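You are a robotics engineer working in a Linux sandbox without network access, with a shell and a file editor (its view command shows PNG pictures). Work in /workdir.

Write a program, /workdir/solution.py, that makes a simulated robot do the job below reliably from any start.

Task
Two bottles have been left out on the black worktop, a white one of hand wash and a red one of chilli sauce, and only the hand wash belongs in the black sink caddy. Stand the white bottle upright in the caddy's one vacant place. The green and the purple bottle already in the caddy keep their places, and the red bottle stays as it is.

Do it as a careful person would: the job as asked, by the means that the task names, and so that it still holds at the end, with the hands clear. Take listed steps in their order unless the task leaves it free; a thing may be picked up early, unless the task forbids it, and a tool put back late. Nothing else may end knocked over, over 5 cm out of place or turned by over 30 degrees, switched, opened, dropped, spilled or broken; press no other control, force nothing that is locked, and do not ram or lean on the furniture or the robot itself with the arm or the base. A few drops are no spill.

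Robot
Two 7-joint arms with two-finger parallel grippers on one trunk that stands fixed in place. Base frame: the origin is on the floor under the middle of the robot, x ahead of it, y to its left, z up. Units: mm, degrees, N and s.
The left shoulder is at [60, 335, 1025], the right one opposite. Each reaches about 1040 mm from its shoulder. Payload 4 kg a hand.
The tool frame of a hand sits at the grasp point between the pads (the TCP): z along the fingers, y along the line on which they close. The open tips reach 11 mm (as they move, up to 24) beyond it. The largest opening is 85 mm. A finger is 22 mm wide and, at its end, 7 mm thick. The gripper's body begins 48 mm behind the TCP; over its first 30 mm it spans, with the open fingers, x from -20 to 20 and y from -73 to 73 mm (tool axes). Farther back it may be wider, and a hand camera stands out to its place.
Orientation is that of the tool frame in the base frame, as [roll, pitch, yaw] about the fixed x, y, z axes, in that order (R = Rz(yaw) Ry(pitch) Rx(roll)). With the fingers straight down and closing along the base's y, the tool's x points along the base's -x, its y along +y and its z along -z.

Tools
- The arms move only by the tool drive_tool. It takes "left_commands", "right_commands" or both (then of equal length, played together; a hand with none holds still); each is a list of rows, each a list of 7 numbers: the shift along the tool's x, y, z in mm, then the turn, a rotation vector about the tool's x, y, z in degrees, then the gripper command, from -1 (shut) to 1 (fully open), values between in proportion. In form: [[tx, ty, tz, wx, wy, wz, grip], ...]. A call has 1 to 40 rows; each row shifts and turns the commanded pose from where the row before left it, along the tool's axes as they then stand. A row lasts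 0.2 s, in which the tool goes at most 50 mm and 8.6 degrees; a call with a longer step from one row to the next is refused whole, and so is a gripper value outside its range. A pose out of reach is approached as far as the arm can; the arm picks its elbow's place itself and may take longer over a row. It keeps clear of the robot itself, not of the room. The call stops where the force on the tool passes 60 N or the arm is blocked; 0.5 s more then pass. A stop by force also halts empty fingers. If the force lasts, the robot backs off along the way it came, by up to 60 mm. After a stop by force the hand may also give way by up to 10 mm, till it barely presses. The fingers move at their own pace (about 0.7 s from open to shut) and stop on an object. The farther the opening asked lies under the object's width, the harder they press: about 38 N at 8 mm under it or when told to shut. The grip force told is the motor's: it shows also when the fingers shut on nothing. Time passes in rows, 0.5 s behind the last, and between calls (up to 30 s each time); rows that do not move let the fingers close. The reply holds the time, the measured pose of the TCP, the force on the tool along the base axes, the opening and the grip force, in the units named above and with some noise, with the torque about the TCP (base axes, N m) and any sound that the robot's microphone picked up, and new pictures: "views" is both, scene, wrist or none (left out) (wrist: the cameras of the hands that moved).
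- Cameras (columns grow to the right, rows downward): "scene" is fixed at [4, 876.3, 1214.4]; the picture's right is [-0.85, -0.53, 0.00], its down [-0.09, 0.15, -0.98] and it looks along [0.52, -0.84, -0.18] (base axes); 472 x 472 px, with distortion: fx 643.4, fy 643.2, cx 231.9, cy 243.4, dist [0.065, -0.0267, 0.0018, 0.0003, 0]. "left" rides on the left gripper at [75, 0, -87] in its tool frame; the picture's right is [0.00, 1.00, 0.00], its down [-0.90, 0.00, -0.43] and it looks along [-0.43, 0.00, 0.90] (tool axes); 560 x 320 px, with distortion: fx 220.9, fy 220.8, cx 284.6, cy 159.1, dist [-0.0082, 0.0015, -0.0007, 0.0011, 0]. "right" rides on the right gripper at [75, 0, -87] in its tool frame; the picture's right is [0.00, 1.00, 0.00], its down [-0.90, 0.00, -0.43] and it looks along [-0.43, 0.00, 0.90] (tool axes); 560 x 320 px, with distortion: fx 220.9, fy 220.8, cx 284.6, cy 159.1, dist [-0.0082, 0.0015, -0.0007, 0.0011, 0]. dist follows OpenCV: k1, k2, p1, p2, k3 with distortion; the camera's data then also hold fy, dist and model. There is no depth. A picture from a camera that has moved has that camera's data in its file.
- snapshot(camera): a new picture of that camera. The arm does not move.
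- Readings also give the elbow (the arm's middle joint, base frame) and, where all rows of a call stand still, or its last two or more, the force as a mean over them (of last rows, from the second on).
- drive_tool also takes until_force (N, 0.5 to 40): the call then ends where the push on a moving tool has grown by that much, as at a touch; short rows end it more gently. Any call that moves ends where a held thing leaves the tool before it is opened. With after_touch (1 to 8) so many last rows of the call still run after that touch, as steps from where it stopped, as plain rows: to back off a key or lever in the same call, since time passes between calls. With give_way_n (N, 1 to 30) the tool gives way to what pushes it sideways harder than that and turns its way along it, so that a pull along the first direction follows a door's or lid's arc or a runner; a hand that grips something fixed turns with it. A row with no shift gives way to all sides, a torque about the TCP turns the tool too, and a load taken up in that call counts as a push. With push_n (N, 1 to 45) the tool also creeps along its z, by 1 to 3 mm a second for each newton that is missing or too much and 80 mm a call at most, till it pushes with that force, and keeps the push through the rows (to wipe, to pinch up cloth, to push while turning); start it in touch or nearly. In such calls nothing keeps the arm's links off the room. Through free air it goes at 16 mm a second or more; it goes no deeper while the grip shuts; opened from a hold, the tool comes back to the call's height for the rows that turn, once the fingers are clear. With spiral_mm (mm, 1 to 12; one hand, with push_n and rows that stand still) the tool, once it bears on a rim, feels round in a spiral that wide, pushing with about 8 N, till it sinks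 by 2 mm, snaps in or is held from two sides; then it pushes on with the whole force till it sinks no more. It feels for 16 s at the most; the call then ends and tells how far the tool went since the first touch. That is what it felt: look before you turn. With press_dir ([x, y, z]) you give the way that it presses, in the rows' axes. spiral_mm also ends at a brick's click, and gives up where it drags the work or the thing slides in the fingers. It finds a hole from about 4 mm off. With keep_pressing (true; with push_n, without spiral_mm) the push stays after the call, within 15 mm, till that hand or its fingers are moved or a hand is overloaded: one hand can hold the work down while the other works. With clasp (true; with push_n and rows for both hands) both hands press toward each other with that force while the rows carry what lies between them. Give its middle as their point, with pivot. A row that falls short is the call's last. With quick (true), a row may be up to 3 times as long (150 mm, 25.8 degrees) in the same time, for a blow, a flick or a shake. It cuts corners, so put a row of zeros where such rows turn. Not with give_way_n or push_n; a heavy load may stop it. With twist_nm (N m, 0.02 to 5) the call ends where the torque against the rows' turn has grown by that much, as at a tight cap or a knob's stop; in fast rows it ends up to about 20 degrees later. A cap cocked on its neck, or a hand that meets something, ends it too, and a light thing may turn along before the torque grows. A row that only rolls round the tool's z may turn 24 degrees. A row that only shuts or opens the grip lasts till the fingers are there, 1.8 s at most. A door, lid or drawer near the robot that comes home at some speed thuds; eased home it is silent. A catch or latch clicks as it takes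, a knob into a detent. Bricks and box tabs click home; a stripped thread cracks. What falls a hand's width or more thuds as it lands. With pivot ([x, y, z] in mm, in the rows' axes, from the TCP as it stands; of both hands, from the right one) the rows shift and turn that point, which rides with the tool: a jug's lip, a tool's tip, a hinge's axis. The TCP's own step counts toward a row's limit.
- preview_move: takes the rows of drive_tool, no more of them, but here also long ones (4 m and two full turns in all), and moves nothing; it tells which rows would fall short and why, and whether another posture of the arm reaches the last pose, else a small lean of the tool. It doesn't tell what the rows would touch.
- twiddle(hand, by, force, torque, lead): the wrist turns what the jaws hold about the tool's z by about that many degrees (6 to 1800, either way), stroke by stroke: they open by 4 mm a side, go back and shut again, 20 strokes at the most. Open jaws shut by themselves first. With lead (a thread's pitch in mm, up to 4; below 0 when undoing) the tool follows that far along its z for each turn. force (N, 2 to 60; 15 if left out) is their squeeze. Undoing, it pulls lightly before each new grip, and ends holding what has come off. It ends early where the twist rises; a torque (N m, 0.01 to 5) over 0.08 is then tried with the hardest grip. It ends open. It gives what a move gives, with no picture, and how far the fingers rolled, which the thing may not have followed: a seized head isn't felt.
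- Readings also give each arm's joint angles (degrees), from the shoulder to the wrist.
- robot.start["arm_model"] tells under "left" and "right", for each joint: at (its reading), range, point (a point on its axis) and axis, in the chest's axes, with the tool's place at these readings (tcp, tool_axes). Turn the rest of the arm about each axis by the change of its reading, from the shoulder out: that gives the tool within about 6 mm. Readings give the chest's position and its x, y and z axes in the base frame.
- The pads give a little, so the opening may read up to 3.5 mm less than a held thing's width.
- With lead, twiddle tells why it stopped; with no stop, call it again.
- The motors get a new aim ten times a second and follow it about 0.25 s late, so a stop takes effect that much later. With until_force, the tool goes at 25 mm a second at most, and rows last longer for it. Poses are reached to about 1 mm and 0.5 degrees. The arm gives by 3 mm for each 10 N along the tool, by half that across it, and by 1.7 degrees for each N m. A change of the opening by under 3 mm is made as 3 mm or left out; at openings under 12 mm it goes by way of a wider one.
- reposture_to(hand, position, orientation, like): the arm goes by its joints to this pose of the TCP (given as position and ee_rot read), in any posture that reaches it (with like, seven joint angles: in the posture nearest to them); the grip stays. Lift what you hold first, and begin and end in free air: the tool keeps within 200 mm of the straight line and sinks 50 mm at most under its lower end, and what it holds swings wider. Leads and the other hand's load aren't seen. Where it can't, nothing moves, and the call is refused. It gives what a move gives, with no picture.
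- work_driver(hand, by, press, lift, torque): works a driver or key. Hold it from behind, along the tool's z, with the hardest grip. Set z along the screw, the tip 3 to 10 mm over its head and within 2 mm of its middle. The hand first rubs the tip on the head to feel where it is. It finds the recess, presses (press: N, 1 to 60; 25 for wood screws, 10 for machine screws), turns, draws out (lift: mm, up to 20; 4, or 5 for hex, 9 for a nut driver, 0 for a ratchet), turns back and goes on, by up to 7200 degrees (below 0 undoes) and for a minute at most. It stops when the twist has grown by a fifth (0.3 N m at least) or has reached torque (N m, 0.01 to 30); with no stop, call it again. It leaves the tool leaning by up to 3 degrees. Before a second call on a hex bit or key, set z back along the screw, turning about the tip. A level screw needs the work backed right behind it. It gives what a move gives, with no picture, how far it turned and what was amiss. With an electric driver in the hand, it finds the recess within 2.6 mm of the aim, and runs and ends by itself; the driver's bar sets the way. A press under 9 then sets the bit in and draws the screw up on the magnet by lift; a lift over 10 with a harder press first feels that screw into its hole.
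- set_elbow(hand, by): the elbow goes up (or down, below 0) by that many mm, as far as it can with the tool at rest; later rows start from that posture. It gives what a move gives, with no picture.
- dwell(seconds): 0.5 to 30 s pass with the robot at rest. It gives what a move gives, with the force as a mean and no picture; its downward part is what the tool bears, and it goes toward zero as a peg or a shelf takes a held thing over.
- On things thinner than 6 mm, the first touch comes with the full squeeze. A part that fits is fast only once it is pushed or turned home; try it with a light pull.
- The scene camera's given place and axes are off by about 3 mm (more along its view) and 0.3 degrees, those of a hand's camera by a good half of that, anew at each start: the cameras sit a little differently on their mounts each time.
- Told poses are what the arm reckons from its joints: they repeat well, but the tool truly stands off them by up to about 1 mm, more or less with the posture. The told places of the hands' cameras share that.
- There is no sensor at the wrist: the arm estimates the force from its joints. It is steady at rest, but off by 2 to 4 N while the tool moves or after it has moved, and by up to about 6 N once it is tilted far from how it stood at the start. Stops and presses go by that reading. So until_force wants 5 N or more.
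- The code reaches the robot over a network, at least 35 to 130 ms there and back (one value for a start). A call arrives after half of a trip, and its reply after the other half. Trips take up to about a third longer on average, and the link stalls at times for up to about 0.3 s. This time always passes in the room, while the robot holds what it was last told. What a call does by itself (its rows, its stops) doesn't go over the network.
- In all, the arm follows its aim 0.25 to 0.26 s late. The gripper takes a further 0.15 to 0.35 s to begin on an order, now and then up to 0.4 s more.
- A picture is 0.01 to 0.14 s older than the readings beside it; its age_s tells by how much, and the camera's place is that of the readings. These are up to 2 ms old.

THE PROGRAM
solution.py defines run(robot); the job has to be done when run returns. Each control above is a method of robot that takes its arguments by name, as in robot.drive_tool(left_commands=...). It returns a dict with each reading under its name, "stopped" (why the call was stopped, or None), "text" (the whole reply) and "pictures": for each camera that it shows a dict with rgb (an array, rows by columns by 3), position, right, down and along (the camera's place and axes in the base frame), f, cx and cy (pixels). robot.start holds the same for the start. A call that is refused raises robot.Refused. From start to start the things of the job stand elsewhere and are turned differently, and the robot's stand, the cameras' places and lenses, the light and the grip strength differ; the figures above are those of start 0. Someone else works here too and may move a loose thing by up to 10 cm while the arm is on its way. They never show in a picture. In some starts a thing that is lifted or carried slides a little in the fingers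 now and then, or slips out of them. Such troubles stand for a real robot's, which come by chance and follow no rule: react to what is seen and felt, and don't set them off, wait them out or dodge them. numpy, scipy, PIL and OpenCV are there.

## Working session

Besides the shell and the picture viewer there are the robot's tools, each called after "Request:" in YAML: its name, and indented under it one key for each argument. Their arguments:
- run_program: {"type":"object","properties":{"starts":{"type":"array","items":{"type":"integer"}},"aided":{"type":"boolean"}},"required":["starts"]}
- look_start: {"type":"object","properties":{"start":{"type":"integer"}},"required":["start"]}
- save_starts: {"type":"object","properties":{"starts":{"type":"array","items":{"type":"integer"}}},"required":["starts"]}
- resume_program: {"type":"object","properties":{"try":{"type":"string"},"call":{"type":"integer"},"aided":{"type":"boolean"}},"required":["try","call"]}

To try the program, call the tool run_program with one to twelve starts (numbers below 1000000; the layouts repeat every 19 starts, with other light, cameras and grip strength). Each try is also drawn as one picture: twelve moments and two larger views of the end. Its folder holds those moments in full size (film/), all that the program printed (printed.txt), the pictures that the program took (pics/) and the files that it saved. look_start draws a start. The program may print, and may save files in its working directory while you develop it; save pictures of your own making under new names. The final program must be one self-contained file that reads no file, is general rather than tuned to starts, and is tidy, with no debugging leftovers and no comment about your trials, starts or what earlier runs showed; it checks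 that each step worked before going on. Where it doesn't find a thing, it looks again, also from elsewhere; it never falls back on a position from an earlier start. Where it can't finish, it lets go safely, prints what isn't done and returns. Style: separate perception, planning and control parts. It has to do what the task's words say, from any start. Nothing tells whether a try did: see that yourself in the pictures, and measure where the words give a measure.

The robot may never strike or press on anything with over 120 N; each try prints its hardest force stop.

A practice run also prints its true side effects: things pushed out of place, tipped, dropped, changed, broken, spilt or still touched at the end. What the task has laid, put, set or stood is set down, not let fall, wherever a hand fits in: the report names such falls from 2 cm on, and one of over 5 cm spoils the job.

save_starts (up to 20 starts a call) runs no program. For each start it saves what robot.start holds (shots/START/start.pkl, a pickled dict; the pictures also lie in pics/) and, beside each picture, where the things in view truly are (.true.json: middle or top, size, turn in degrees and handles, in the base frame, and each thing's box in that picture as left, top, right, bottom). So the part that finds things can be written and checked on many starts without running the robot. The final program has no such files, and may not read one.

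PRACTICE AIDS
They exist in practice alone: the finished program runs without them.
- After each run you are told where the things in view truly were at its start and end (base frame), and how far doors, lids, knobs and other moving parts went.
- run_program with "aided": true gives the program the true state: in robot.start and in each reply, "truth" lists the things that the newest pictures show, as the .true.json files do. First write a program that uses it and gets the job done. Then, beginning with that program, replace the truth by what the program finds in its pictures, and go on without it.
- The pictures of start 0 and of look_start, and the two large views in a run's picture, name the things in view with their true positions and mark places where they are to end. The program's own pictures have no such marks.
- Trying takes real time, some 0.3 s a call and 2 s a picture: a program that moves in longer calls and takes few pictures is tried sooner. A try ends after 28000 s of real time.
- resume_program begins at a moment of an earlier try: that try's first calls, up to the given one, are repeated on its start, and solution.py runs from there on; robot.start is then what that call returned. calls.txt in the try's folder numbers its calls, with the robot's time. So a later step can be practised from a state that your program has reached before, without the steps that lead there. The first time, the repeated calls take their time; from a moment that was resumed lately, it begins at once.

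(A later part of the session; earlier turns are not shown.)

```bash
cd /workdir && ls && wc -l src/* dev/* && cat src/a_models.py src/b_perception.py
```

```text
dev
pics
runs
shots
solution.py
src
start0
     263 src/a_models.py
     329 src/b_perception.py
     212 src/c_planning.py
     308 src/d_control.py
      35 dev/base.py
       1 dev/build.sh
      18 dev/cal.py
    7283 dev/g.png
      10 dev/grid.py
      50 dev/hook.py
   13025 dev/m_left_0.png
    6911 dev/m_left_1.png
   12389 dev/m_right_0.png
    6565 dev/m_right_1.png
   14249 dev/m_scene_0.png
    8179 dev/m_scene_1.png
      16 dev/mont.py
      26 dev/off.py
      19 dev/t1.py
      11 dev/tab.py
    5489 dev/z.png
   75388 total
"""Stand the white hand wash bottle in the vacant place of the sink caddy.

The left hand takes the bottle by its cap, leaning so that its camera rides on
top. The right hand stays back and lends its camera as a second viewpoint.
Units are mm, degrees and N, in the robot's base frame.
"""
from dataclasses import dataclass, replace
from functools import cached_property, lru_cache
from itertools import islice, product

import cv2
import numpy as np
from scipy.optimize import least_squares
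from scipy.spatial.transform import Rotation

# ======================================================================
# Models: poses, the things on the worktop and the hand
# ======================================================================

UP = np.array([0.0, 0.0, 1.0])
WORKTOP_Z = 820.0
CADDY_FLOOR_Z = WORKTOP_Z + 4.0
CADDY_RIM_Z = WORKTOP_Z + 125.0
CADDY_HALF_SIZE = np.array([135.0, 85.0])  # at the rim, outside
CADDY_CORNER = 26.0
CADDY_TAPER = 11.0  # how far the walls draw in toward the floor
CADDY_WALL = 4.0

SHOULDER = np.array([60.0, 335.0, 1025.0])
UPPER_ARM, FOREARM, WRIST_TO_TCP = 421.0, 314.0, 309.0
FULL_GAP = 85.0


def norm(vectors):
    return np.linalg.norm(vectors, axis=-1)


def unit(vectors):
    return vectors / np.maximum(norm(vectors), 1e-9)[..., None]


def angle_between(a, b):
    return np.degrees(np.arccos(np.clip(a @ b, -1.0, 1.0)))


def direction(tilt, heading):
    """Unit vector that leans from straight up by tilt toward heading."""
    tilt, heading = np.radians(tilt), np.radians(heading)
    return np.array([np.sin(tilt) * np.cos(heading), np.sin(tilt) * np.sin(heading), np.cos(tilt)])


def spokes(axis, count):
    """Unit vectors spread evenly round an axis, the first as near to straight down as can be."""
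    first = unit(np.cross(axis, np.cross(axis, UP + [1e-4, 0.0, 0.0])))
    angles = np.linspace(0.0, 2 * np.pi, count, endpoint=False)[:, None]
    return np.cos(angles) * first + np.sin(angles) * np.cross(axis, first)


def turn_onto(a, b):
    """Smallest rotation that takes the direction a to b."""
    return Rotation.align_vectors(b, a)[0].as_matrix()


@dataclass(frozen=True)
class Pose:
    """Place of a TCP and its tool axes (the columns of axes)."""
    position: np.ndarray
    axes: np.ndarray

    @staticmethod
    def leaning(position, tilt, heading):
        """Fingers tilted from straight down toward heading, with the camera on top."""
        x, z = direction(90 - tilt, heading), direction(180 - tilt, heading)
        return Pose(np.array(position, float), np.column_stack([x, np.cross(z, x), z]))

    def shifted(self, shift):
        return Pose(self.position + shift, self.axes)

    def backed(self, distance):
        return self.shifted(-distance * self.axes[:, 2])

    def at_height(self, z):
        return self.shifted((z - self.position[2]) * UP)

    def turn_to(self, other):
        """Rotation vector in degrees, about the tool's own axes."""
        return Rotation.from_matrix(self.axes.T @ other.axes).as_rotvec(degrees=True)

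    def steps_to(self, other, shift, turn):
        """Poses on the straight way to other, at most shift and turn apart."""
        way, swing = other.position - self.position, self.turn_to(other)
        count = max(1, int(np.ceil(max(norm(way) / shift, norm(swing) / turn))))
        shares = np.arange(1, count + 1)[:, None] / count
        turns = Rotation.from_rotvec(shares * swing, degrees=True).as_matrix()
        return [Pose(self.position + share * way, self.axes @ part) for share, part in zip(shares, turns)]


@dataclass(frozen=True)
class Shape:
    """A kind of bottle: its colour, the heights at which that shows, and its
    body and cap as convex outlines of (height, radius)."""
    colour: str
    marks: tuple
    body: tuple
    cap: tuple

    @property
    def height(self):
        return self.cap[-1][0]

    def radius(self, heights):
        return np.interp(heights, *np.transpose(self.body + self.cap))


HAND_WASH = Shape("white", (12, 40, 70, 100, 130, 160),
                  ((0, 23), (5, 26), (85, 26), (98, 24.8), (112, 22), (132, 17.5), (148, 14.3)),
                  ((149, 16.6), (170, 16.6)))
CLEANER = Shape("lilac", (30, 70, 105, 228, 236, 244),
                ((0, 30), (6, 34), (200, 34), (216, 32.5), (226, 30), (246, 22), (263, 15)),
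                ((264, 17), (285, 17)))
DISH_SOAP = Shape("green", (30, 65, 95, 208, 216, 224),
                  ((0, 36), (6, 40), (172, 40), (188, 38.5), (204, 34), (223, 25), (243, 15)),
                  ((244, 17), (265, 17)))
CHILLI_SAUCE = Shape("red or violet", (15, 40, 65, 90, 100, 172),
                     ((0, 25), (6, 29), (110, 29), (125, 26), (154, 14)),
                     ((155, 17), (186, 17)))
PUMP_SWEEP = Shape("white", (), ((0, 62),), ((22, 62),))  # the room that the soap's spout may take
PUMP_HEIGHT = 292.0


@dataclass(frozen=True)
class Bottle:
    shape: Shape
    foot: np.ndarray
    axis: np.ndarray

    @property
    def tilt(self):
        return angle_between(self.axis, UP)

    @property
    def middle(self):
        return self.at(self.shape.height / 2)

    def at(self, height):
        return self.foot + np.multiply.outer(height, self.axis)

    def offset_from(self, other):
        """How far foot or top lie from those of other, whichever is more."""
        ends = np.array([0.0, self.shape.height])
        return norm(self.at(ends) - other.at(ends)).max()

    def carried(self, start, end):
        """Where it comes to be when the hand that holds it goes from start to end."""
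        turn = end.axes @ start.axes.T
        return Bottle(self.shape, end.position + turn @ (self.foot - start.position), turn @ self.axis)

    def hulls(self):
        """Surface points of the body and of the cap."""
        ring = spokes(self.axis, 32)
        return [np.vstack([self.at(height) + radius * ring for height, radius in part])
                for part in (self.shape.body, self.shape.cap)]

    def spheres(self):
        heights = np.linspace(20.0, self.shape.height - 12.0, 8)
        return self.at(heights), self.shape.radius(heights) + 1.0

    def distance(self, points):
        """Distance of points from its surface, below zero inside."""
        height = (points - self.foot) @ self.axis
        beside = norm(points - self.at(height)) - self.shape.radius(height)
        beyond = np.maximum(-height, height - self.shape.height)
        return box_distance(beside, beyond)


def box_distance(a, b):
    """Signed distance from a corner, given the signed distances from its two faces."""
    return np.hypot(np.maximum(a, 0), np.maximum(b, 0)) + np.minimum(np.maximum(a, b), 0)


@dataclass(frozen=True)
class Caddy:
    centre: np.ndarray  # x, y
    yaw: float

    @property
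    def axes(self):
        """Rows: along its length, and across it away from the kitchen wall."""
        along = direction(90, self.yaw)[:2]
        across = np.array([-along[1], along[0]])
        return np.array([along, across * np.sign(across @ (SHOULDER[:2] - self.centre))])

    def local(self, points):
        return (points[..., :2] - self.centre) @ self.axes.T

    def outside(self, points):
        """Level distance from the middle of its walls, below zero within them."""
        depth = np.clip((CADDY_RIM_Z - points[..., 2]) / (CADDY_RIM_Z - WORKTOP_Z), 0, 1)
        past = np.abs(self.local(points)) - (CADDY_HALF_SIZE - CADDY_CORNER)
        return box_distance(past[..., 0], past[..., 1]) - CADDY_CORNER + CADDY_WALL / 2 + CADDY_TAPER * depth

    def distance(self, points):
        return box_distance(np.abs(self.outside(points)) - CADDY_WALL / 2, points[..., 2] - CADDY_RIM_Z)

    def rim(self):
        """Points along the middle of the rim."""
        inner = CADDY_HALF_SIZE - CADDY_CORNER
        angles = np.linspace(0, np.pi / 2, 6)
        arc = inner + (CADDY_CORNER - CADDY_WALL / 2) * np.column_stack([np.cos(angles), np.sin(angles)])
        end = np.linspace([arc[0, 0], 3.0], arc[0], 10, endpoint=False)
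        side = np.linspace([5.0, arc[-1, 1]], arc[-1], 11, endpoint=False)
        quarter = np.vstack([end, arc, side])
        flat = np.vstack([quarter * signs for signs in product((1, -1), repeat=2)]) @ self.axes + self.centre
        return np.column_stack([flat, np.full(len(flat), CADDY_RIM_Z)])


@dataclass(frozen=True)
class Room:
    """All that has to stay as it is."""
    caddy: Caddy
    cleaner: Bottle
    soap: Bottle
    sauce: Bottle | None

    @property
    def bottles(self):
        return [bottle for bottle in (self.cleaner, self.soap, self.sauce) if bottle is not None]

    def distance(self, points):
        """Distance from the bottles, the caddy and the wall that it stands against."""
        things = [*self.bottles, Bottle(PUMP_SWEEP, self.soap.at(PUMP_HEIGHT), UP), self.caddy]
        wall = self.caddy.local(points)[..., 1] + CADDY_HALF_SIZE[1] + 15.0
        return np.min([wall] + [thing.distance(points) for thing in things], axis=0)

    def floor_under(self, points):
        return np.where(self.caddy.outside(points) < 0, CADDY_FLOOR_Z, WORKTOP_Z)


@lru_cache(maxsize=None)
def hand_spheres(gap):
    """Centres (tool frame) and radii of spheres that fill a hand up to its wrist joint."""
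    half, tip = gap / 2, 24.0 - 13.0 * (gap / FULL_GAP) ** 2
    rows = []
    for side in (1, -1):
        rows += [(x, side * (half + 4), tip - back, 5) for x in (-7, 0, 7) for back in (4, 12, 20, 28, 36)]
        rows += [(x, side * (half + 12), tip - 44, 11) for x in (-5, 5)]
        rows += [(x, side * (half + 18), tip - 60, 14) for x in (-6, 6)]
        rows += [(x, side * (half / 2 + 13), (tip - 120) / 2, 13) for x in (-7, 7)]
        rows += [(0, side * (half / 2 + 32), -76, 20), (0, side * 28, -72, 20)]
        rows += [(x, side * 11, -62, 14) for x in (-7, 7)]
        rows += [(54, side * 26, -162, 22)]
    rows += [(0, 0, -102, 40), (0, 0, -130, 43), (80, 0, -98, 25), (55, 0, -112, 18), (54, 0, -162, 22)]
    rows += [(0, 0, z, 48) for z in np.linspace(-160, -WRIST_TO_TCP, 6)]
    table = np.array(rows, float)
    return table[:, :3], table[:, 3]


def arm_spheres(pose, gap):
    """Spheres of a hand in the base frame."""
    centres, radii = hand_spheres(round(gap))
    return centres @ pose.axes.T + pose.position, radii


# ======================================================================
# Perception: pictures in, places of things out
# ======================================================================

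SEARCH_X = (330.0, 1020.0)  # the part of the worktop within the arm's reach
SEARCH_Y = (-330.0, 380.0)


class View:
    """One picture with its camera; what the robot's hands cover is masked out."""

    def __init__(self, picture, hands):
        self.position = np.array(picture["position"], float)
        self.axes = np.array([picture["right"], picture["down"], picture["along"]], float)
        self.focal = np.array([picture["f"], picture.get("fy", picture["f"])], float)
        self.centre = np.array([picture["cx"], picture["cy"]], float)
        self.dist = np.array(picture.get("dist", np.zeros(5)), float)
        self.rgb = np.array(picture["rgb"], np.float32)
        self.covered = self._cover(hands)

    def _cover(self, hands):
        height, width = self.rgb.shape[:2]
        pixels = np.dstack(np.meshgrid(np.arange(0, width, 2), np.arange(0, height, 2))) + 0.5
        rays = unit(np.dstack([(pixels - self.centre) / self.focal, np.ones(pixels.shape[:2])])) @ self.axes
        covered = np.zeros(pixels.shape[:2], bool)
        for centres, radii in hands:
            for offset, radius in zip(centres - self.position, radii + 1.0):
                if norm(offset) > radius + 18.0:  # nearer spheres are the camera's own mount
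                    covered |= rays @ offset > np.sqrt(offset @ offset - radius ** 2)
        return cv2.resize(covered.astype(np.uint8), (width, height), interpolation=cv2.INTER_NEAREST) > 0

    def _masked(self, image):
        return np.where(self.covered, np.nan, image).astype(np.float32)

    @cached_property
    def balanced(self):
        """The picture without its colour cast, scaled so that white things come out near 1."""
        smooth = cv2.GaussianBlur(self.rgb, (0, 0), 0.7)
        pixels = smooth[~self.covered]
        low, high = pixels.min(axis=1), pixels.max(axis=1)
        greys = pixels[(low > 50) & (high < 240) & (low > 0.7 * high)]
        cast = np.median(greys / greys.mean(axis=1, keepdims=True), axis=0) if len(greys) > 200 else 1.0
        return smooth / cast / np.clip(np.percentile(low, 99), 150, 250)

    @cached_property
    def brightness(self):
        return self._masked(self.balanced.mean(axis=2))

    @cached_property
    def colours(self):
        """For each colour, how much each pixel looks like it, from 0 to 1."""
        red, green, blue = np.moveaxis(self.balanced, 2, 0)
        top, low = self.balanced.max(axis=2) + 0.02, self.balanced.min(axis=2)
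        purplish = (0.4 * red + 0.6 * blue - green) / top
        sauce = ramp((red - np.maximum(green, blue)) / top, 0.35, 0.55) * ramp(top, 0.15, 0.3)
        maps = {"white": ramp(low, 0.25, 0.6) * ramp(low / top, 0.6, 0.8),
                "lilac": ramp(purplish, 0.05, 0.11) * ramp(top, 0.25, 0.4),
                "green": ramp((green - np.maximum(red, blue)) / top, 0.12, 0.3) * ramp(top, 0.12, 0.25),
                "red or violet": np.maximum(sauce, ramp(purplish, 0.08, 0.18) * ramp(top, 0.08, 0.16))}
        return {name: self._masked(cv2.GaussianBlur(image, (0, 0), 1.0)) for name, image in maps.items()}

    @cached_property
    def ridges(self):
        """Thin, faint light lines on a dark ground, such as the caddy's rim, from 0 to 1."""
        grey = cv2.GaussianBlur(self.balanced.mean(axis=2), (0, 0), 0.7)
        lines = cv2.morphologyEx(grey, cv2.MORPH_TOPHAT, cv2.getStructuringElement(cv2.MORPH_ELLIPSE, (7, 7)))
        return self._masked(cv2.GaussianBlur(ramp(lines, 0.01, 0.06) * ramp(grey, 0.6, 0.45), (0, 0), 0.8))

    def project(self, points):
        """Pixels of points; those far outside the field of view are sent off the picture."""
        local = (points - self.position) @ self.axes.T
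        depth = np.maximum(local[..., 2], 1.0)
        x, y = np.clip(local[..., 0] / depth, -3, 3), np.clip(local[..., 1] / depth, -3, 3)
        k1, k2, p1, p2, k3 = self.dist
        r2 = np.minimum(x * x + y * y, 3.0)
        gain = 1 + r2 * (k1 + r2 * (k2 + r2 * k3))
        bent = np.stack([x * gain + 2 * p1 * x * y + p2 * (r2 + 2 * x * x),
                         y * gain + 2 * p2 * x * y + p1 * (r2 + 2 * y * y)], axis=-1)
        return bent * self.focal + self.centre


def ramp(values, zero, one):
    return np.clip((values - zero) / (one - zero), 0.0, 1.0)


def sample(image, pixels):
    """Image values at pixels; NaN outside the picture and under the hands."""
    flat = pixels.reshape(-1, 2).astype(np.float32)
    padded = np.zeros((len(flat) // 1024 + 1, 1024, 2), np.float32)
    padded.reshape(-1, 2)[:len(flat)] = flat
    values = cv2.remap(image, padded, None, cv2.INTER_LINEAR, borderMode=cv2.BORDER_CONSTANT, borderValue=np.nan)
    return values.ravel()[:len(flat)].reshape(pixels.shape[:-1])


def hidden(points, view, caddy, bottles):
    """Which points the caddy's walls or the given bottles hide from a view."""
    sight = unit(view.position - points)[:, None]
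    rays = points[:, None] + sight * np.arange(2.0, 330.0, 6.0)[:, None]
    found = np.zeros(len(points), bool)
    for bottle in bottles:
        found |= bottle.distance(rays).min(axis=1) < 2.0
    if caddy is not None:
        outside = np.where(rays[..., 2] < CADDY_RIM_Z + 4.0, caddy.outside(rays), np.nan)
        found |= (outside > -4.0).any(axis=1) & (outside < 4.0).any(axis=1)
    return found


def colour_match(shape, feet, axes, view):
    """For each trial pose, by how much the bottle's colour shows more within its outline
    than just outside it (-1 to 1; what the view doesn't show counts as 0)."""
    heights = np.array(shape.marks, float)
    radii = shape.radius(heights)[:, None]
    centres = feet[:, None] + axes[:, None] * heights[:, None]
    sight = unit(centres.mean(axis=1) - view.position)
    side = unit(np.cross(axes, sight))[:, None]
    lengthwise = np.cross(sight, side[:, 0])[:, None]
    slant = np.abs((axes * sight).sum(axis=1))[:, None, None]
    inner = [centres + share * radii * side for share in (-0.65, 0.0, 0.65)]
    outer = [centres + sign * (radii + 7.0) * side for sign in (-1, 1)]
    for sign, height in ((-1, 0.0), (1, shape.height)):
        reach = sign * (slant * shape.radius(height) + 7.0)
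        outer += [(feet + height * axes)[:, None] + reach * lengthwise + share * side for share in (-8, 8)]
    means = [np.nan_to_num(sample(view.colours[shape.colour], view.project(np.hstack(points))), nan=0.5).mean(axis=1)
             for points in (inner, outer)]
    return means[0] - means[1]


def likely_poses(shape, feet, axes, views, count):
    """The best matching of the trial poses, well apart from each other, with their scores."""
    centres = feet + axes * np.median(shape.marks)
    shown = sum(sample(view.colours[shape.colour], view.project(centres)) > 0.2 for view in views)
    feet, axes = feet[shown > 0], axes[shown > 0]
    scores = sum(colour_match(shape, feet, axes, view) for view in views) if len(feet) else np.zeros(0)
    found = []
    while len(found) < count and len(scores) and scores.max() > 0:
        best = scores.argmax()
        found.append((Bottle(shape, feet[best], axes[best]), scores[best]))
        apart = np.maximum(norm(feet - feet[best]), norm(feet - feet[best] + shape.height * (axes - axes[best])))
        scores = np.where(apart < 25.0, 0.0, scores)
    return found


def grid(x_range, y_range, step):
    xs, ys = (np.arange(low, high + step / 2, step) for low, high in (x_range, y_range))
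    return np.dstack(np.meshgrid(xs, ys)).reshape(-1, 2)


def standing(places, z):
    """Feet and axes of upright trial poses."""
    return np.column_stack([places, np.broadcast_to(z, len(places))]), np.tile(UP, (len(places), 1))


def outline(bottle, view):
    """Surface points that form the bottle's outline in a view, with outward normals in the picture."""
    parts = []
    for points in bottle.hulls():
        pixels = view.project(points).astype(np.float32)
        order = cv2.convexHull(pixels, returnPoints=False).ravel()
        parts.append((points[order], pixels[order]))
    all_points, all_normals = [np.zeros((0, 3))], [np.zeros((0, 2))]
    for (points, pixels), (_, other) in zip(parts, parts[::-1]):
        edges = np.roll(pixels, -1, axis=0) - pixels
        run = np.concatenate([[0.0], np.cumsum(norm(edges))])
        stops = np.arange(0.0, run[-1], max(3.0, run[-1] / 70))
        index = np.searchsorted(run, stops, side="right") - 1
        share = ((stops - run[index]) / (run[index + 1] - run[index]))[:, None]
        keep = np.array([cv2.pointPolygonTest(other, tuple(map(float, pixel)), True) < -0.5
                         for pixel in pixels[index] + share * edges[index]], bool)
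        all_points.append((points[index] + share * (np.roll(points, -1, axis=0) - points)[index])[keep])
        all_normals.append((unit(edges[index])[:, ::-1] * [1, -1])[keep])
    return np.vstack(all_points), np.vstack(all_normals)


def edges_near(bottle, view, reach, caddy, others):
    """For the outline points in sight: the points, their normals, how many pixels farther out
    the best step from light to dark lies, and whether that step is a clear one."""
    points, normals = outline(bottle, view)
    offsets = np.arange(-reach - 1.0, reach + 1.1, 0.5)
    levels = sample(view.brightness, view.project(points)[:, None] + normals[:, None] * offsets[:, None])
    seen = ~np.isnan(levels).any(axis=1) & ~hidden(points, view, caddy, others)
    steps = (levels[:, :-4] - levels[:, 4:])[seen]
    offsets = offsets[2:-2]
    best = (steps * (1 - 0.3 * (offsets / reach) ** 2)).argmax(axis=1)
    clear = (steps.max(axis=1, initial=0.0) > 0.05) & (best > 0) & (best < len(offsets) - 1)
    around = np.clip(best[:, None] + [-1, 0, 1], 0, len(offsets) - 1)
    before, peak, after = np.take_along_axis(steps, around, axis=1).T
    fine = np.clip(0.5 * (before - after) / np.minimum(before - 2 * peak + after, -1e-6), -1, 1)
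    return points[seen], normals[seen], offsets[best] + 0.5 * fine, clear


def fit_outline(guess, views, caddy, others, slack):
    """Fit a bottle's outline to the edges in the views. slack is how far (mm, degrees) its
    height and its tilt may be expected to differ from the guess."""
    sideways = spokes(guess.axis, 4)[:2]
    spread = np.array([20.0, 20.0, slack[0], slack[1], slack[1]])

    def posed(change):
        axis = unit(guess.axis + np.radians(change[3:]) @ sideways)
        return Bottle(guess.shape, guess.middle + change[:3] - axis * guess.shape.height / 2, axis)

    change = np.zeros(5)
    for reach in (7.0, 5.0, 3.0, 3.0):
        bottle, matches = posed(change), []
        for view in views:
            points, normals, offsets, clear = edges_near(bottle, view, reach, caddy, others)
            goals = (view.project(points) * normals).sum(axis=1) + offsets
            matches.append((view, points[clear] - bottle.middle, normals[clear], goals[clear]))

        def misfit(trial):
            moved = posed(trial)
            turn = turn_onto(bottle.axis, moved.axis)
            errors = np.concatenate([(view.project(moved.middle + arms @ turn.T) * normals).sum(axis=1) - goals
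                                     for view, arms, normals, goals in matches])
            softened = errors / np.sqrt(1 + (4 * errors / reach) ** 2)
            return np.concatenate([softened, 2.0 * trial / spread])

        change = least_squares(misfit, change, x_scale=spread, max_nfev=6).x
    return posed(change)


def outline_support(bottle, views, caddy, others):
    """For each view that shows enough of the bottle: the share of its outline that has an edge."""
    shares = []
    for view in views:
        _, _, offsets, clear = edges_near(bottle, view, 3.5, caddy, others)
        if len(offsets) >= 14:
            shares.append(np.mean(clear & (np.abs(offsets) < 1.6)))
    return np.array(shares)


def find_standing(shape, views, places, floor_z):
    """An upright bottle found by its colour near one of the places, or None."""
    coarse = likely_poses(shape, *standing(places, floor_z), views, 1)
    if not coarse or coarse[0][1] < 0.35:
        return None
    near = grid((-8, 8), (-8, 8), 2.0) + coarse[0][0].foot[:2]
    return likely_poses(shape, *standing(near, floor_z), views, 1)[0][0]


def find_sauce(views, caddy):
    places = grid(SEARCH_X, SEARCH_Y, 7.0)
    beside_caddy = caddy.outside(standing(places, WORKTOP_Z)[0]) > 25.0
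    return find_standing(CHILLI_SAUCE, views, places[beside_caddy], WORKTOP_Z)


def find_caddy_bottles(views):
    """The purple and the green bottle, or None."""
    soap = find_standing(DISH_SOAP, views, grid(SEARCH_X, SEARCH_Y, 7.0), CADDY_FLOOR_Z)
    if soap is None:
        return None
    around = grid((-200, 200), (-200, 200), 6.0)
    neighbours = around[(norm(around) > 55.0) & (norm(around) < 200.0)] + soap.foot[:2]
    cleaner = find_standing(CLEANER, views, neighbours, CADDY_FLOOR_Z)
    if cleaner is None:
        return None
    cleaner = fit_outline(cleaner, views, None, [], (0.5, 0.1))
    soap = fit_outline(soap, views, None, [cleaner], (0.5, 0.1))
    borne_out = outline_support(cleaner, views, None, [soap]).max(initial=0.0) > 0.6
    return (cleaner, soap) if borne_out else None


def find_caddy(views, cleaner, soap):
    """The caddy round the two bottles, found by its rim, or None."""
    row = soap.foot - cleaner.foot
    best = Caddy((soap.foot + cleaner.foot)[:2] / 2, np.degrees(np.arctan2(row[1], row[0])))
    score = 0.0
    for spans, step, yaws in (((60, 36), 3.0, np.arange(-12, 12.1, 1.5)), ((4, 4), 0.5, np.arange(-1.5, 1.6, 0.5))):
        shifts = grid((-spans[0], spans[0]), (-spans[1], spans[1]), step) @ best.axes
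        trials = []
        for yaw in best.yaw + yaws:
            rim = Caddy(best.centre, yaw).rim()
            rims = rim + np.pad(shifts, ((0, 0), (0, 1)))[:, None]
            values = np.hstack([sample(view.ridges, view.project(rims[:, ~hidden(rim, view, None, [cleaner, soap])]))
                                for view in views])
            scores = np.nansum(values, axis=1) / np.maximum((~np.isnan(values)).sum(axis=1), 100)
            trials.append((scores.max(), Caddy(best.centre + shifts[scores.argmax()], yaw)))
        score, best = max(trials, key=lambda trial: trial[0])
    holds_both = all(best.outside(bottle.foot) < -bottle.shape.radius(50.0) + 6.0 for bottle in (cleaner, soap))
    return best if holds_both and score > 0.25 else None


def resting_poses(places, directions, room):
    """Feet and axes of hand wash bottles that have their middles over the places and rest on the floor there."""
    floor = room.floor_under(standing(places, CADDY_FLOOR_Z)[0])
    feet, axes = [], []
    for axis in directions:
        middles = standing(places, floor + HAND_WASH.height / 2 * axis[2] + HAND_WASH.radius(50.0) * norm(axis[:2]))[0]
        free = room.distance(middles) > 12.0
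        feet.append(middles[free] - HAND_WASH.height / 2 * axis)
        axes.append(np.tile(axis, (free.sum(), 1)))
    return np.vstack(feet), np.vstack(axes)


def confirm(guess, views, room, slack):
    """The hand wash bottle fitted from a guess and how well the views bear it out (0 if they don't)."""
    bottle = fit_outline(guess, views, room.caddy, room.bottles, slack)
    shares = outline_support(bottle, views, room.caddy, room.bottles)
    centres, radii = bottle.spheres()
    fits_in = (room.distance(centres) - radii).min() > -10.0
    if not fits_in or len(shares) == 0 or shares.max() < 0.7 or shares.mean() < 0.55:
        return bottle, 0.0
    return bottle, shares.sum()


def find_hand_wash(views, room):
    """The white bottle, whether it stands, lies or leans, or None."""
    lying = [direction(90, heading) for heading in range(0, 360, 10)]
    leaning = [direction(tilt, heading) for tilt in (12, 25, 38, 52, 66) for heading in np.arange(0, 360, 600 / tilt)]
    for directions, step, slack in (([UP], 5.0, (3.0, 3.0)), (lying, 9.0, (3.0, 3.0)), (leaning, 10.0, (10.0, 15.0))):
        trials = resting_poses(grid(SEARCH_X, SEARCH_Y, step), directions, room)
        results = [confirm(guess, views, room, slack) for guess, _ in likely_poses(HAND_WASH, *trials, views, 4)]
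        bottle, support = max(results, key=lambda result: result[1], default=(None, 0.0))
        if support > 1.3:
            return bottle
    return None


def find_held(expected, views, room):
    """The bottle in the fingers, which may have slid or swung from the expected pose, or None."""
    top = expected.at(HAND_WASH.height)
    axes = [expected.axis] + [unit(expected.axis + lean * spoke)
                              for lean in (0.1, 0.2, 0.35, 0.5, 0.7) for spoke in spokes(expected.axis, 12)]
    trials = [(top - (HAND_WASH.height + slide) * axis, axis) for axis in axes for slide in range(0, 36, 7)]
    guesses = [expected] + [guess for guess, _ in likely_poses(HAND_WASH, *map(np.array, zip(*trials)), views, 2)]
    results = [confirm(guess, views, room, (10.0, 4.0)) for guess in guesses]
    bottle, support = max(results, key=lambda result: result[1])
    return bottle if support > 0 else None
```

```bash
cd /workdir && cat src/c_planning.py
```

```text
# ======================================================================
# Planning: where the bottle goes, how it is held and which way the hand takes
# ======================================================================

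LEAST_ROOM = 6.0  # kept between the hand and anything else
GOOD_ROOM = 30.0  # more than this earns a pose nothing
STANDOFF = 60.0  # the hand closes in on the bottle, and leaves it, from this far back
HOVER = 40.0  # a carried bottle stays this high: more than it can slide in the fingers
UPRIGHT = 5.0  # degrees of tilt within which a bottle counts as standing


@dataclass(frozen=True)
class Hold:
    """A way to hold the bottle."""
    height: float  # of the TCP on the bottle's axis
    gap: float  # opening of the fingers before and after
    tilts: tuple  # angles between fingers and axis, best first
    camera_sides: tuple  # 1: the camera lies toward the cap, -1: toward the foot

    @property
    def width(self):
        return 2 * HAND_WASH.radius(self.height)


BY_CAP = Hold(151.0, 58.0, (55, 45, 65, 35, 25), (1,))
BY_BODY = Hold(72.0, 80.0, (75, 85, 65, 95, 105, 115), (1, -1))


@dataclass(frozen=True)
class Plan:
    bottle: Bottle
    goal: Bottle
    hold: Hold
    approach: list  # of poses; ends at the standoff before the grasp
    grasp: Pose
    carry: list  # of poses; ends above the place
    place: Pose


def vacant_place(room):
    """The bottle standing where the caddy has most room for it, or None."""
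    caddy = room.caddy
    across = np.mean([caddy.local(bottle.foot)[1] for bottle in (room.cleaner, room.soap)]) / 2
    along = np.arange(-110.0, 111.0)
    feet, _ = standing(caddy.centre + np.column_stack([along, np.full(len(along), across)]) @ caddy.axes,
                       CADDY_FLOOR_Z)
    spare = room.distance(feet + 10.0 * UP) - HAND_WASH.radius(10.0)
    return Bottle(HAND_WASH, feet[spare.argmax()], UP) if spare.max() > 4.0 else None


def stands_in(bottle, place, room):
    return bottle.tilt < UPRIGHT and room.caddy.outside(bottle.foot) < 0 and norm(bottle.foot - place.foot) < 25.0


def settled(bottle, room):
    """A bottle that was seen nearly upright on a floor, set exactly so; it keeps the place of its cap."""
    floor = room.floor_under(bottle.foot)
    if bottle.tilt > UPRIGHT or abs(bottle.foot[2] - floor) > 8.0:
        return bottle
    return Bottle(HAND_WASH, np.append(bottle.at(BY_CAP.height)[:2], floor), UP)


def clearance(poses, gap, room, load=None):
    """For each pose, the room between the left hand and the things around it; below zero where
    it would touch the worktop or be out of reach. load: spheres that ride along (tool frame)."""
    positions, axes = np.array([pose.position for pose in poses]), np.array([pose.axes for pose in poses])
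    local, radii = hand_spheres(round(gap))
    if load is not None:
        local, radii = np.vstack([local, load[0]]), np.append(radii, load[1])
    wrists = positions - WRIST_TO_TCP * axes[:, :, 2]
    forearms = wrists[:, None] + unit(elbows(wrists) - wrists)[:, None] * np.array([[70.0], [150.0]])
    centres = np.hstack([positions[:, None] + np.einsum("pij,sj->psi", axes, local), forearms])
    radii = np.append(radii, [55.0, 65.0])
    span = norm(wrists - SHOULDER)
    possible = ((centres[..., 2] - radii).min(axis=1) > WORKTOP_Z + 2.0) & (span > 270.0) & (span < 720.0)
    return np.where(possible, (room.distance(centres) - radii).min(axis=1), -100.0)


def elbows(wrists):
    """Where the elbow is, when raised, for these places of the wrist."""
    span, toward = norm(wrists - SHOULDER)[:, None], unit(wrists - SHOULDER)
    along = np.clip((UPPER_ARM ** 2 - FOREARM ** 2 + span ** 2) / (2 * span), -UPPER_ARM, UPPER_ARM)
    return SHOULDER + along * toward + np.sqrt(UPPER_ARM ** 2 - along ** 2) * unit(UP - toward * toward[:, 2:])


def awkwardness(pose):
    """Degrees by which a pose differs from the easy one that leans away from the shoulder."""
    outward = pose.position - SHOULDER
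    return norm(pose.turn_to(Pose.leaning(pose.position, 55, np.degrees(np.arctan2(outward[1], outward[0])))))


def hover_height(bottle, room):
    """How far to lift a bottle so that it hangs free of the worktop and of the caddy beside it."""
    centres, radii = bottle.spheres()
    at_caddy = (room.caddy.outside(centres) - radii).min() < 8.0
    return (CADDY_RIM_Z if at_caddy else WORKTOP_Z) + HOVER - max(bottle.foot[2] - 26.0 * norm(bottle.axis[:2]), WORKTOP_Z)


def ranked(poses, bottle, gap, room):
    """Those poses at a bottle that the hand can come to, leave and lift from, best first."""
    lift = max(hover_height(bottle, room), HOVER) * UP
    stages = [stage for pose in poses for stage in (
        pose, pose.backed(STANDOFF / 2), pose.backed(STANDOFF), pose.shifted(lift / 2), pose.shifted(lift))]
    rooms = clearance(stages, gap, room).reshape(len(poses), -1).min(axis=1)
    costs = {index: 0.2 * awkwardness(pose) - min(spare, GOOD_ROOM)
             for index, (pose, spare) in enumerate(zip(poses, rooms)) if spare > LEAST_ROOM}
    return [poses[index] for index in sorted(costs, key=costs.get)]


def grasps(bottle, hold, tilt, side, room):
    """Poses round the bottle that hold it in this way, best first."""
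    poses, cos, sin = [], np.cos(np.radians(tilt)), np.sin(np.radians(tilt))
    for spoke in spokes(bottle.axis, 36):
        x, z = side * (cos * spoke + sin * bottle.axis), sin * spoke - cos * bottle.axis
        poses.append(Pose(bottle.at(hold.height), np.column_stack([x, np.cross(z, x), z])))
    centres, radii = arm_spheres(poses[0], hold.gap)
    return ranked(poses, bottle, hold.gap, room) if (bottle.distance(centres) - radii).min() > 3.0 else []


def placing(pose, bottle, goal, spin=0.0):
    """The pose of the hand that brings the bottle it holds to the goal, turned by spin about its axis."""
    turn = Rotation.from_rotvec(spin * goal.axis, degrees=True).as_matrix() @ turn_onto(bottle.axis, goal.axis)
    return Pose(goal.foot + turn @ (pose.position - bottle.foot), turn @ pose.axes)


def placings(pose, bottle, goal, gap, room):
    return ranked([placing(pose, bottle, goal, spin) for spin in range(0, 360, 10)], goal, gap, room)


def load_spheres(pose, bottle):
    """The held bottle as spheres in the tool frame, with the room that it takes if it slides."""
    centres, radii = bottle.spheres()
    centres = np.vstack([centres, bottle.at(-5.0)])
    return (centres - pose.position) @ pose.axes, np.append(radii, radii[0])


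def route(start, end, gap, room, load=None):
    """The shortest of a few ways from start to end that leaves good room, else the one that
    leaves most; None if all are too tight."""
    def length(way):
        return norm(np.diff([pose.position for pose in way], axis=0)).sum()

    ways, aside = [], np.append(room.caddy.axes[1], 0.0)
    for first, last, out in product((0, 60, 125, 200), (0, 60, 125, 200), (0, 90)):
        above = end.shifted(last * UP)
        ways.append([start, start.shifted(first * UP), above.shifted(out * aside), above, end])
    wanted = min(GOOD_ROOM - 5.0, clearance([start, end], gap, room, load).min() - 2.0)
    best_room, best_way = min(LEAST_ROOM, wanted), None
    for way in sorted(ways, key=length):
        poses = [pose for a, b in zip(way, way[1:]) for pose in a.steps_to(b, 15.0, 6.0)]
        spare = clearance(poses, gap, room, load).min()
        if spare > max(best_room, 0.0):
            best_room, best_way = spare, [b for a, b in zip(way, way[1:]) if norm(b.position - a.position) > 0.1]
            if spare > wanted:
                break
    return best_way


def worktop_spots(bottle, room, trodden):
    """Free places on the worktop near a bottle, roomiest first. They lie between places where
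    things were seen to rest, so that there is worktop under them."""
    ends = [room.caddy.centre + [side * 110.0, 60.0] @ room.caddy.axes for side in (-1, 1)]
    anchors = [min(ends, key=lambda end: norm(end - SHOULDER[:2])), *trodden]
    anchors += [] if room.sauce is None else [room.sauce.foot[:2]]
    here = bottle.middle[:2]
    places = np.array([here + share * ((a + b) / 2 - here) for a, b in product(anchors, repeat=2) for share in (0.3, 0.6, 0.9)])
    feet, _ = standing(places, WORKTOP_Z)
    spare = np.where(room.caddy.outside(feet) > 0, room.distance(feet + 100.0 * UP), 0.0)
    spots = []
    for index in np.argsort(0.1 * norm(places - here) - np.minimum(spare, 130.0)):
        if spare[index] > 60.0 and all(norm(feet[index] - spot) > 45.0 for spot in spots):
            spots.append(feet[index])
    return spots[:4]


def aims(bottle, place, room, trodden):
    """Pairs of a hold and goals, in the order in which they are worth trying: straight into the
    caddy, else stood on the worktop, else laid there so that it can be stood up next."""
    if bottle.tilt < 70.0:
        yield BY_CAP, [place]
    spots = worktop_spots(bottle, room, trodden)
    for hold in (BY_BODY, BY_CAP) if bottle.tilt > 45.0 else (BY_CAP, BY_BODY):
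        yield hold, [Bottle(HAND_WASH, spot, UP) for spot in spots]
    if bottle.tilt > 45.0:
        axes = sorted((direction(90, heading) for heading in range(0, 360, 30)),
                      key=lambda axis: abs(angle_between(axis, unit(SHOULDER - bottle.middle)) - 75.0))[:4]
        laid = [Bottle(HAND_WASH, spot + 26.0 * UP - BY_BODY.height * axis, axis) for spot in spots for axis in axes]
        yield BY_BODY, [goal for goal in laid if goal.offset_from(bottle) > 40.0
                        and (room.distance(goal.spheres()[0]) - goal.spheres()[1]).min() > 20.0]


def plans(start, bottle, place, room, trodden):
    """Plans that bring the bottle into the caddy or a step nearer to that, best first."""
    for hold, goals in aims(bottle, place, room, trodden):
        for tilt, side in product(hold.tilts, hold.camera_sides):
            for grasp in grasps(bottle, hold, tilt, side, room)[:2]:
                approach = route(start, grasp.backed(STANDOFF), hold.gap, room)
                if approach is not None:
                    options = (plan_carry(bottle, goal, hold, approach, grasp, room) for goal in goals)
                    yield from islice(filter(None, options), 2)


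def plan_carry(bottle, goal, hold, approach, grasp, room):
    lifted = grasp.shifted(max(hover_height(bottle, room), HOVER) * UP)
    for place in placings(grasp, bottle, goal, hold.gap, room)[:2]:
        above = place.shifted(hover_height(goal, room) * UP)
        way = route(lifted, above, hold.width, room, load_spheres(grasp, bottle))
        if way is not None:
            return Plan(bottle, goal, hold, approach, grasp, [lifted, *way], place)
    return None
```

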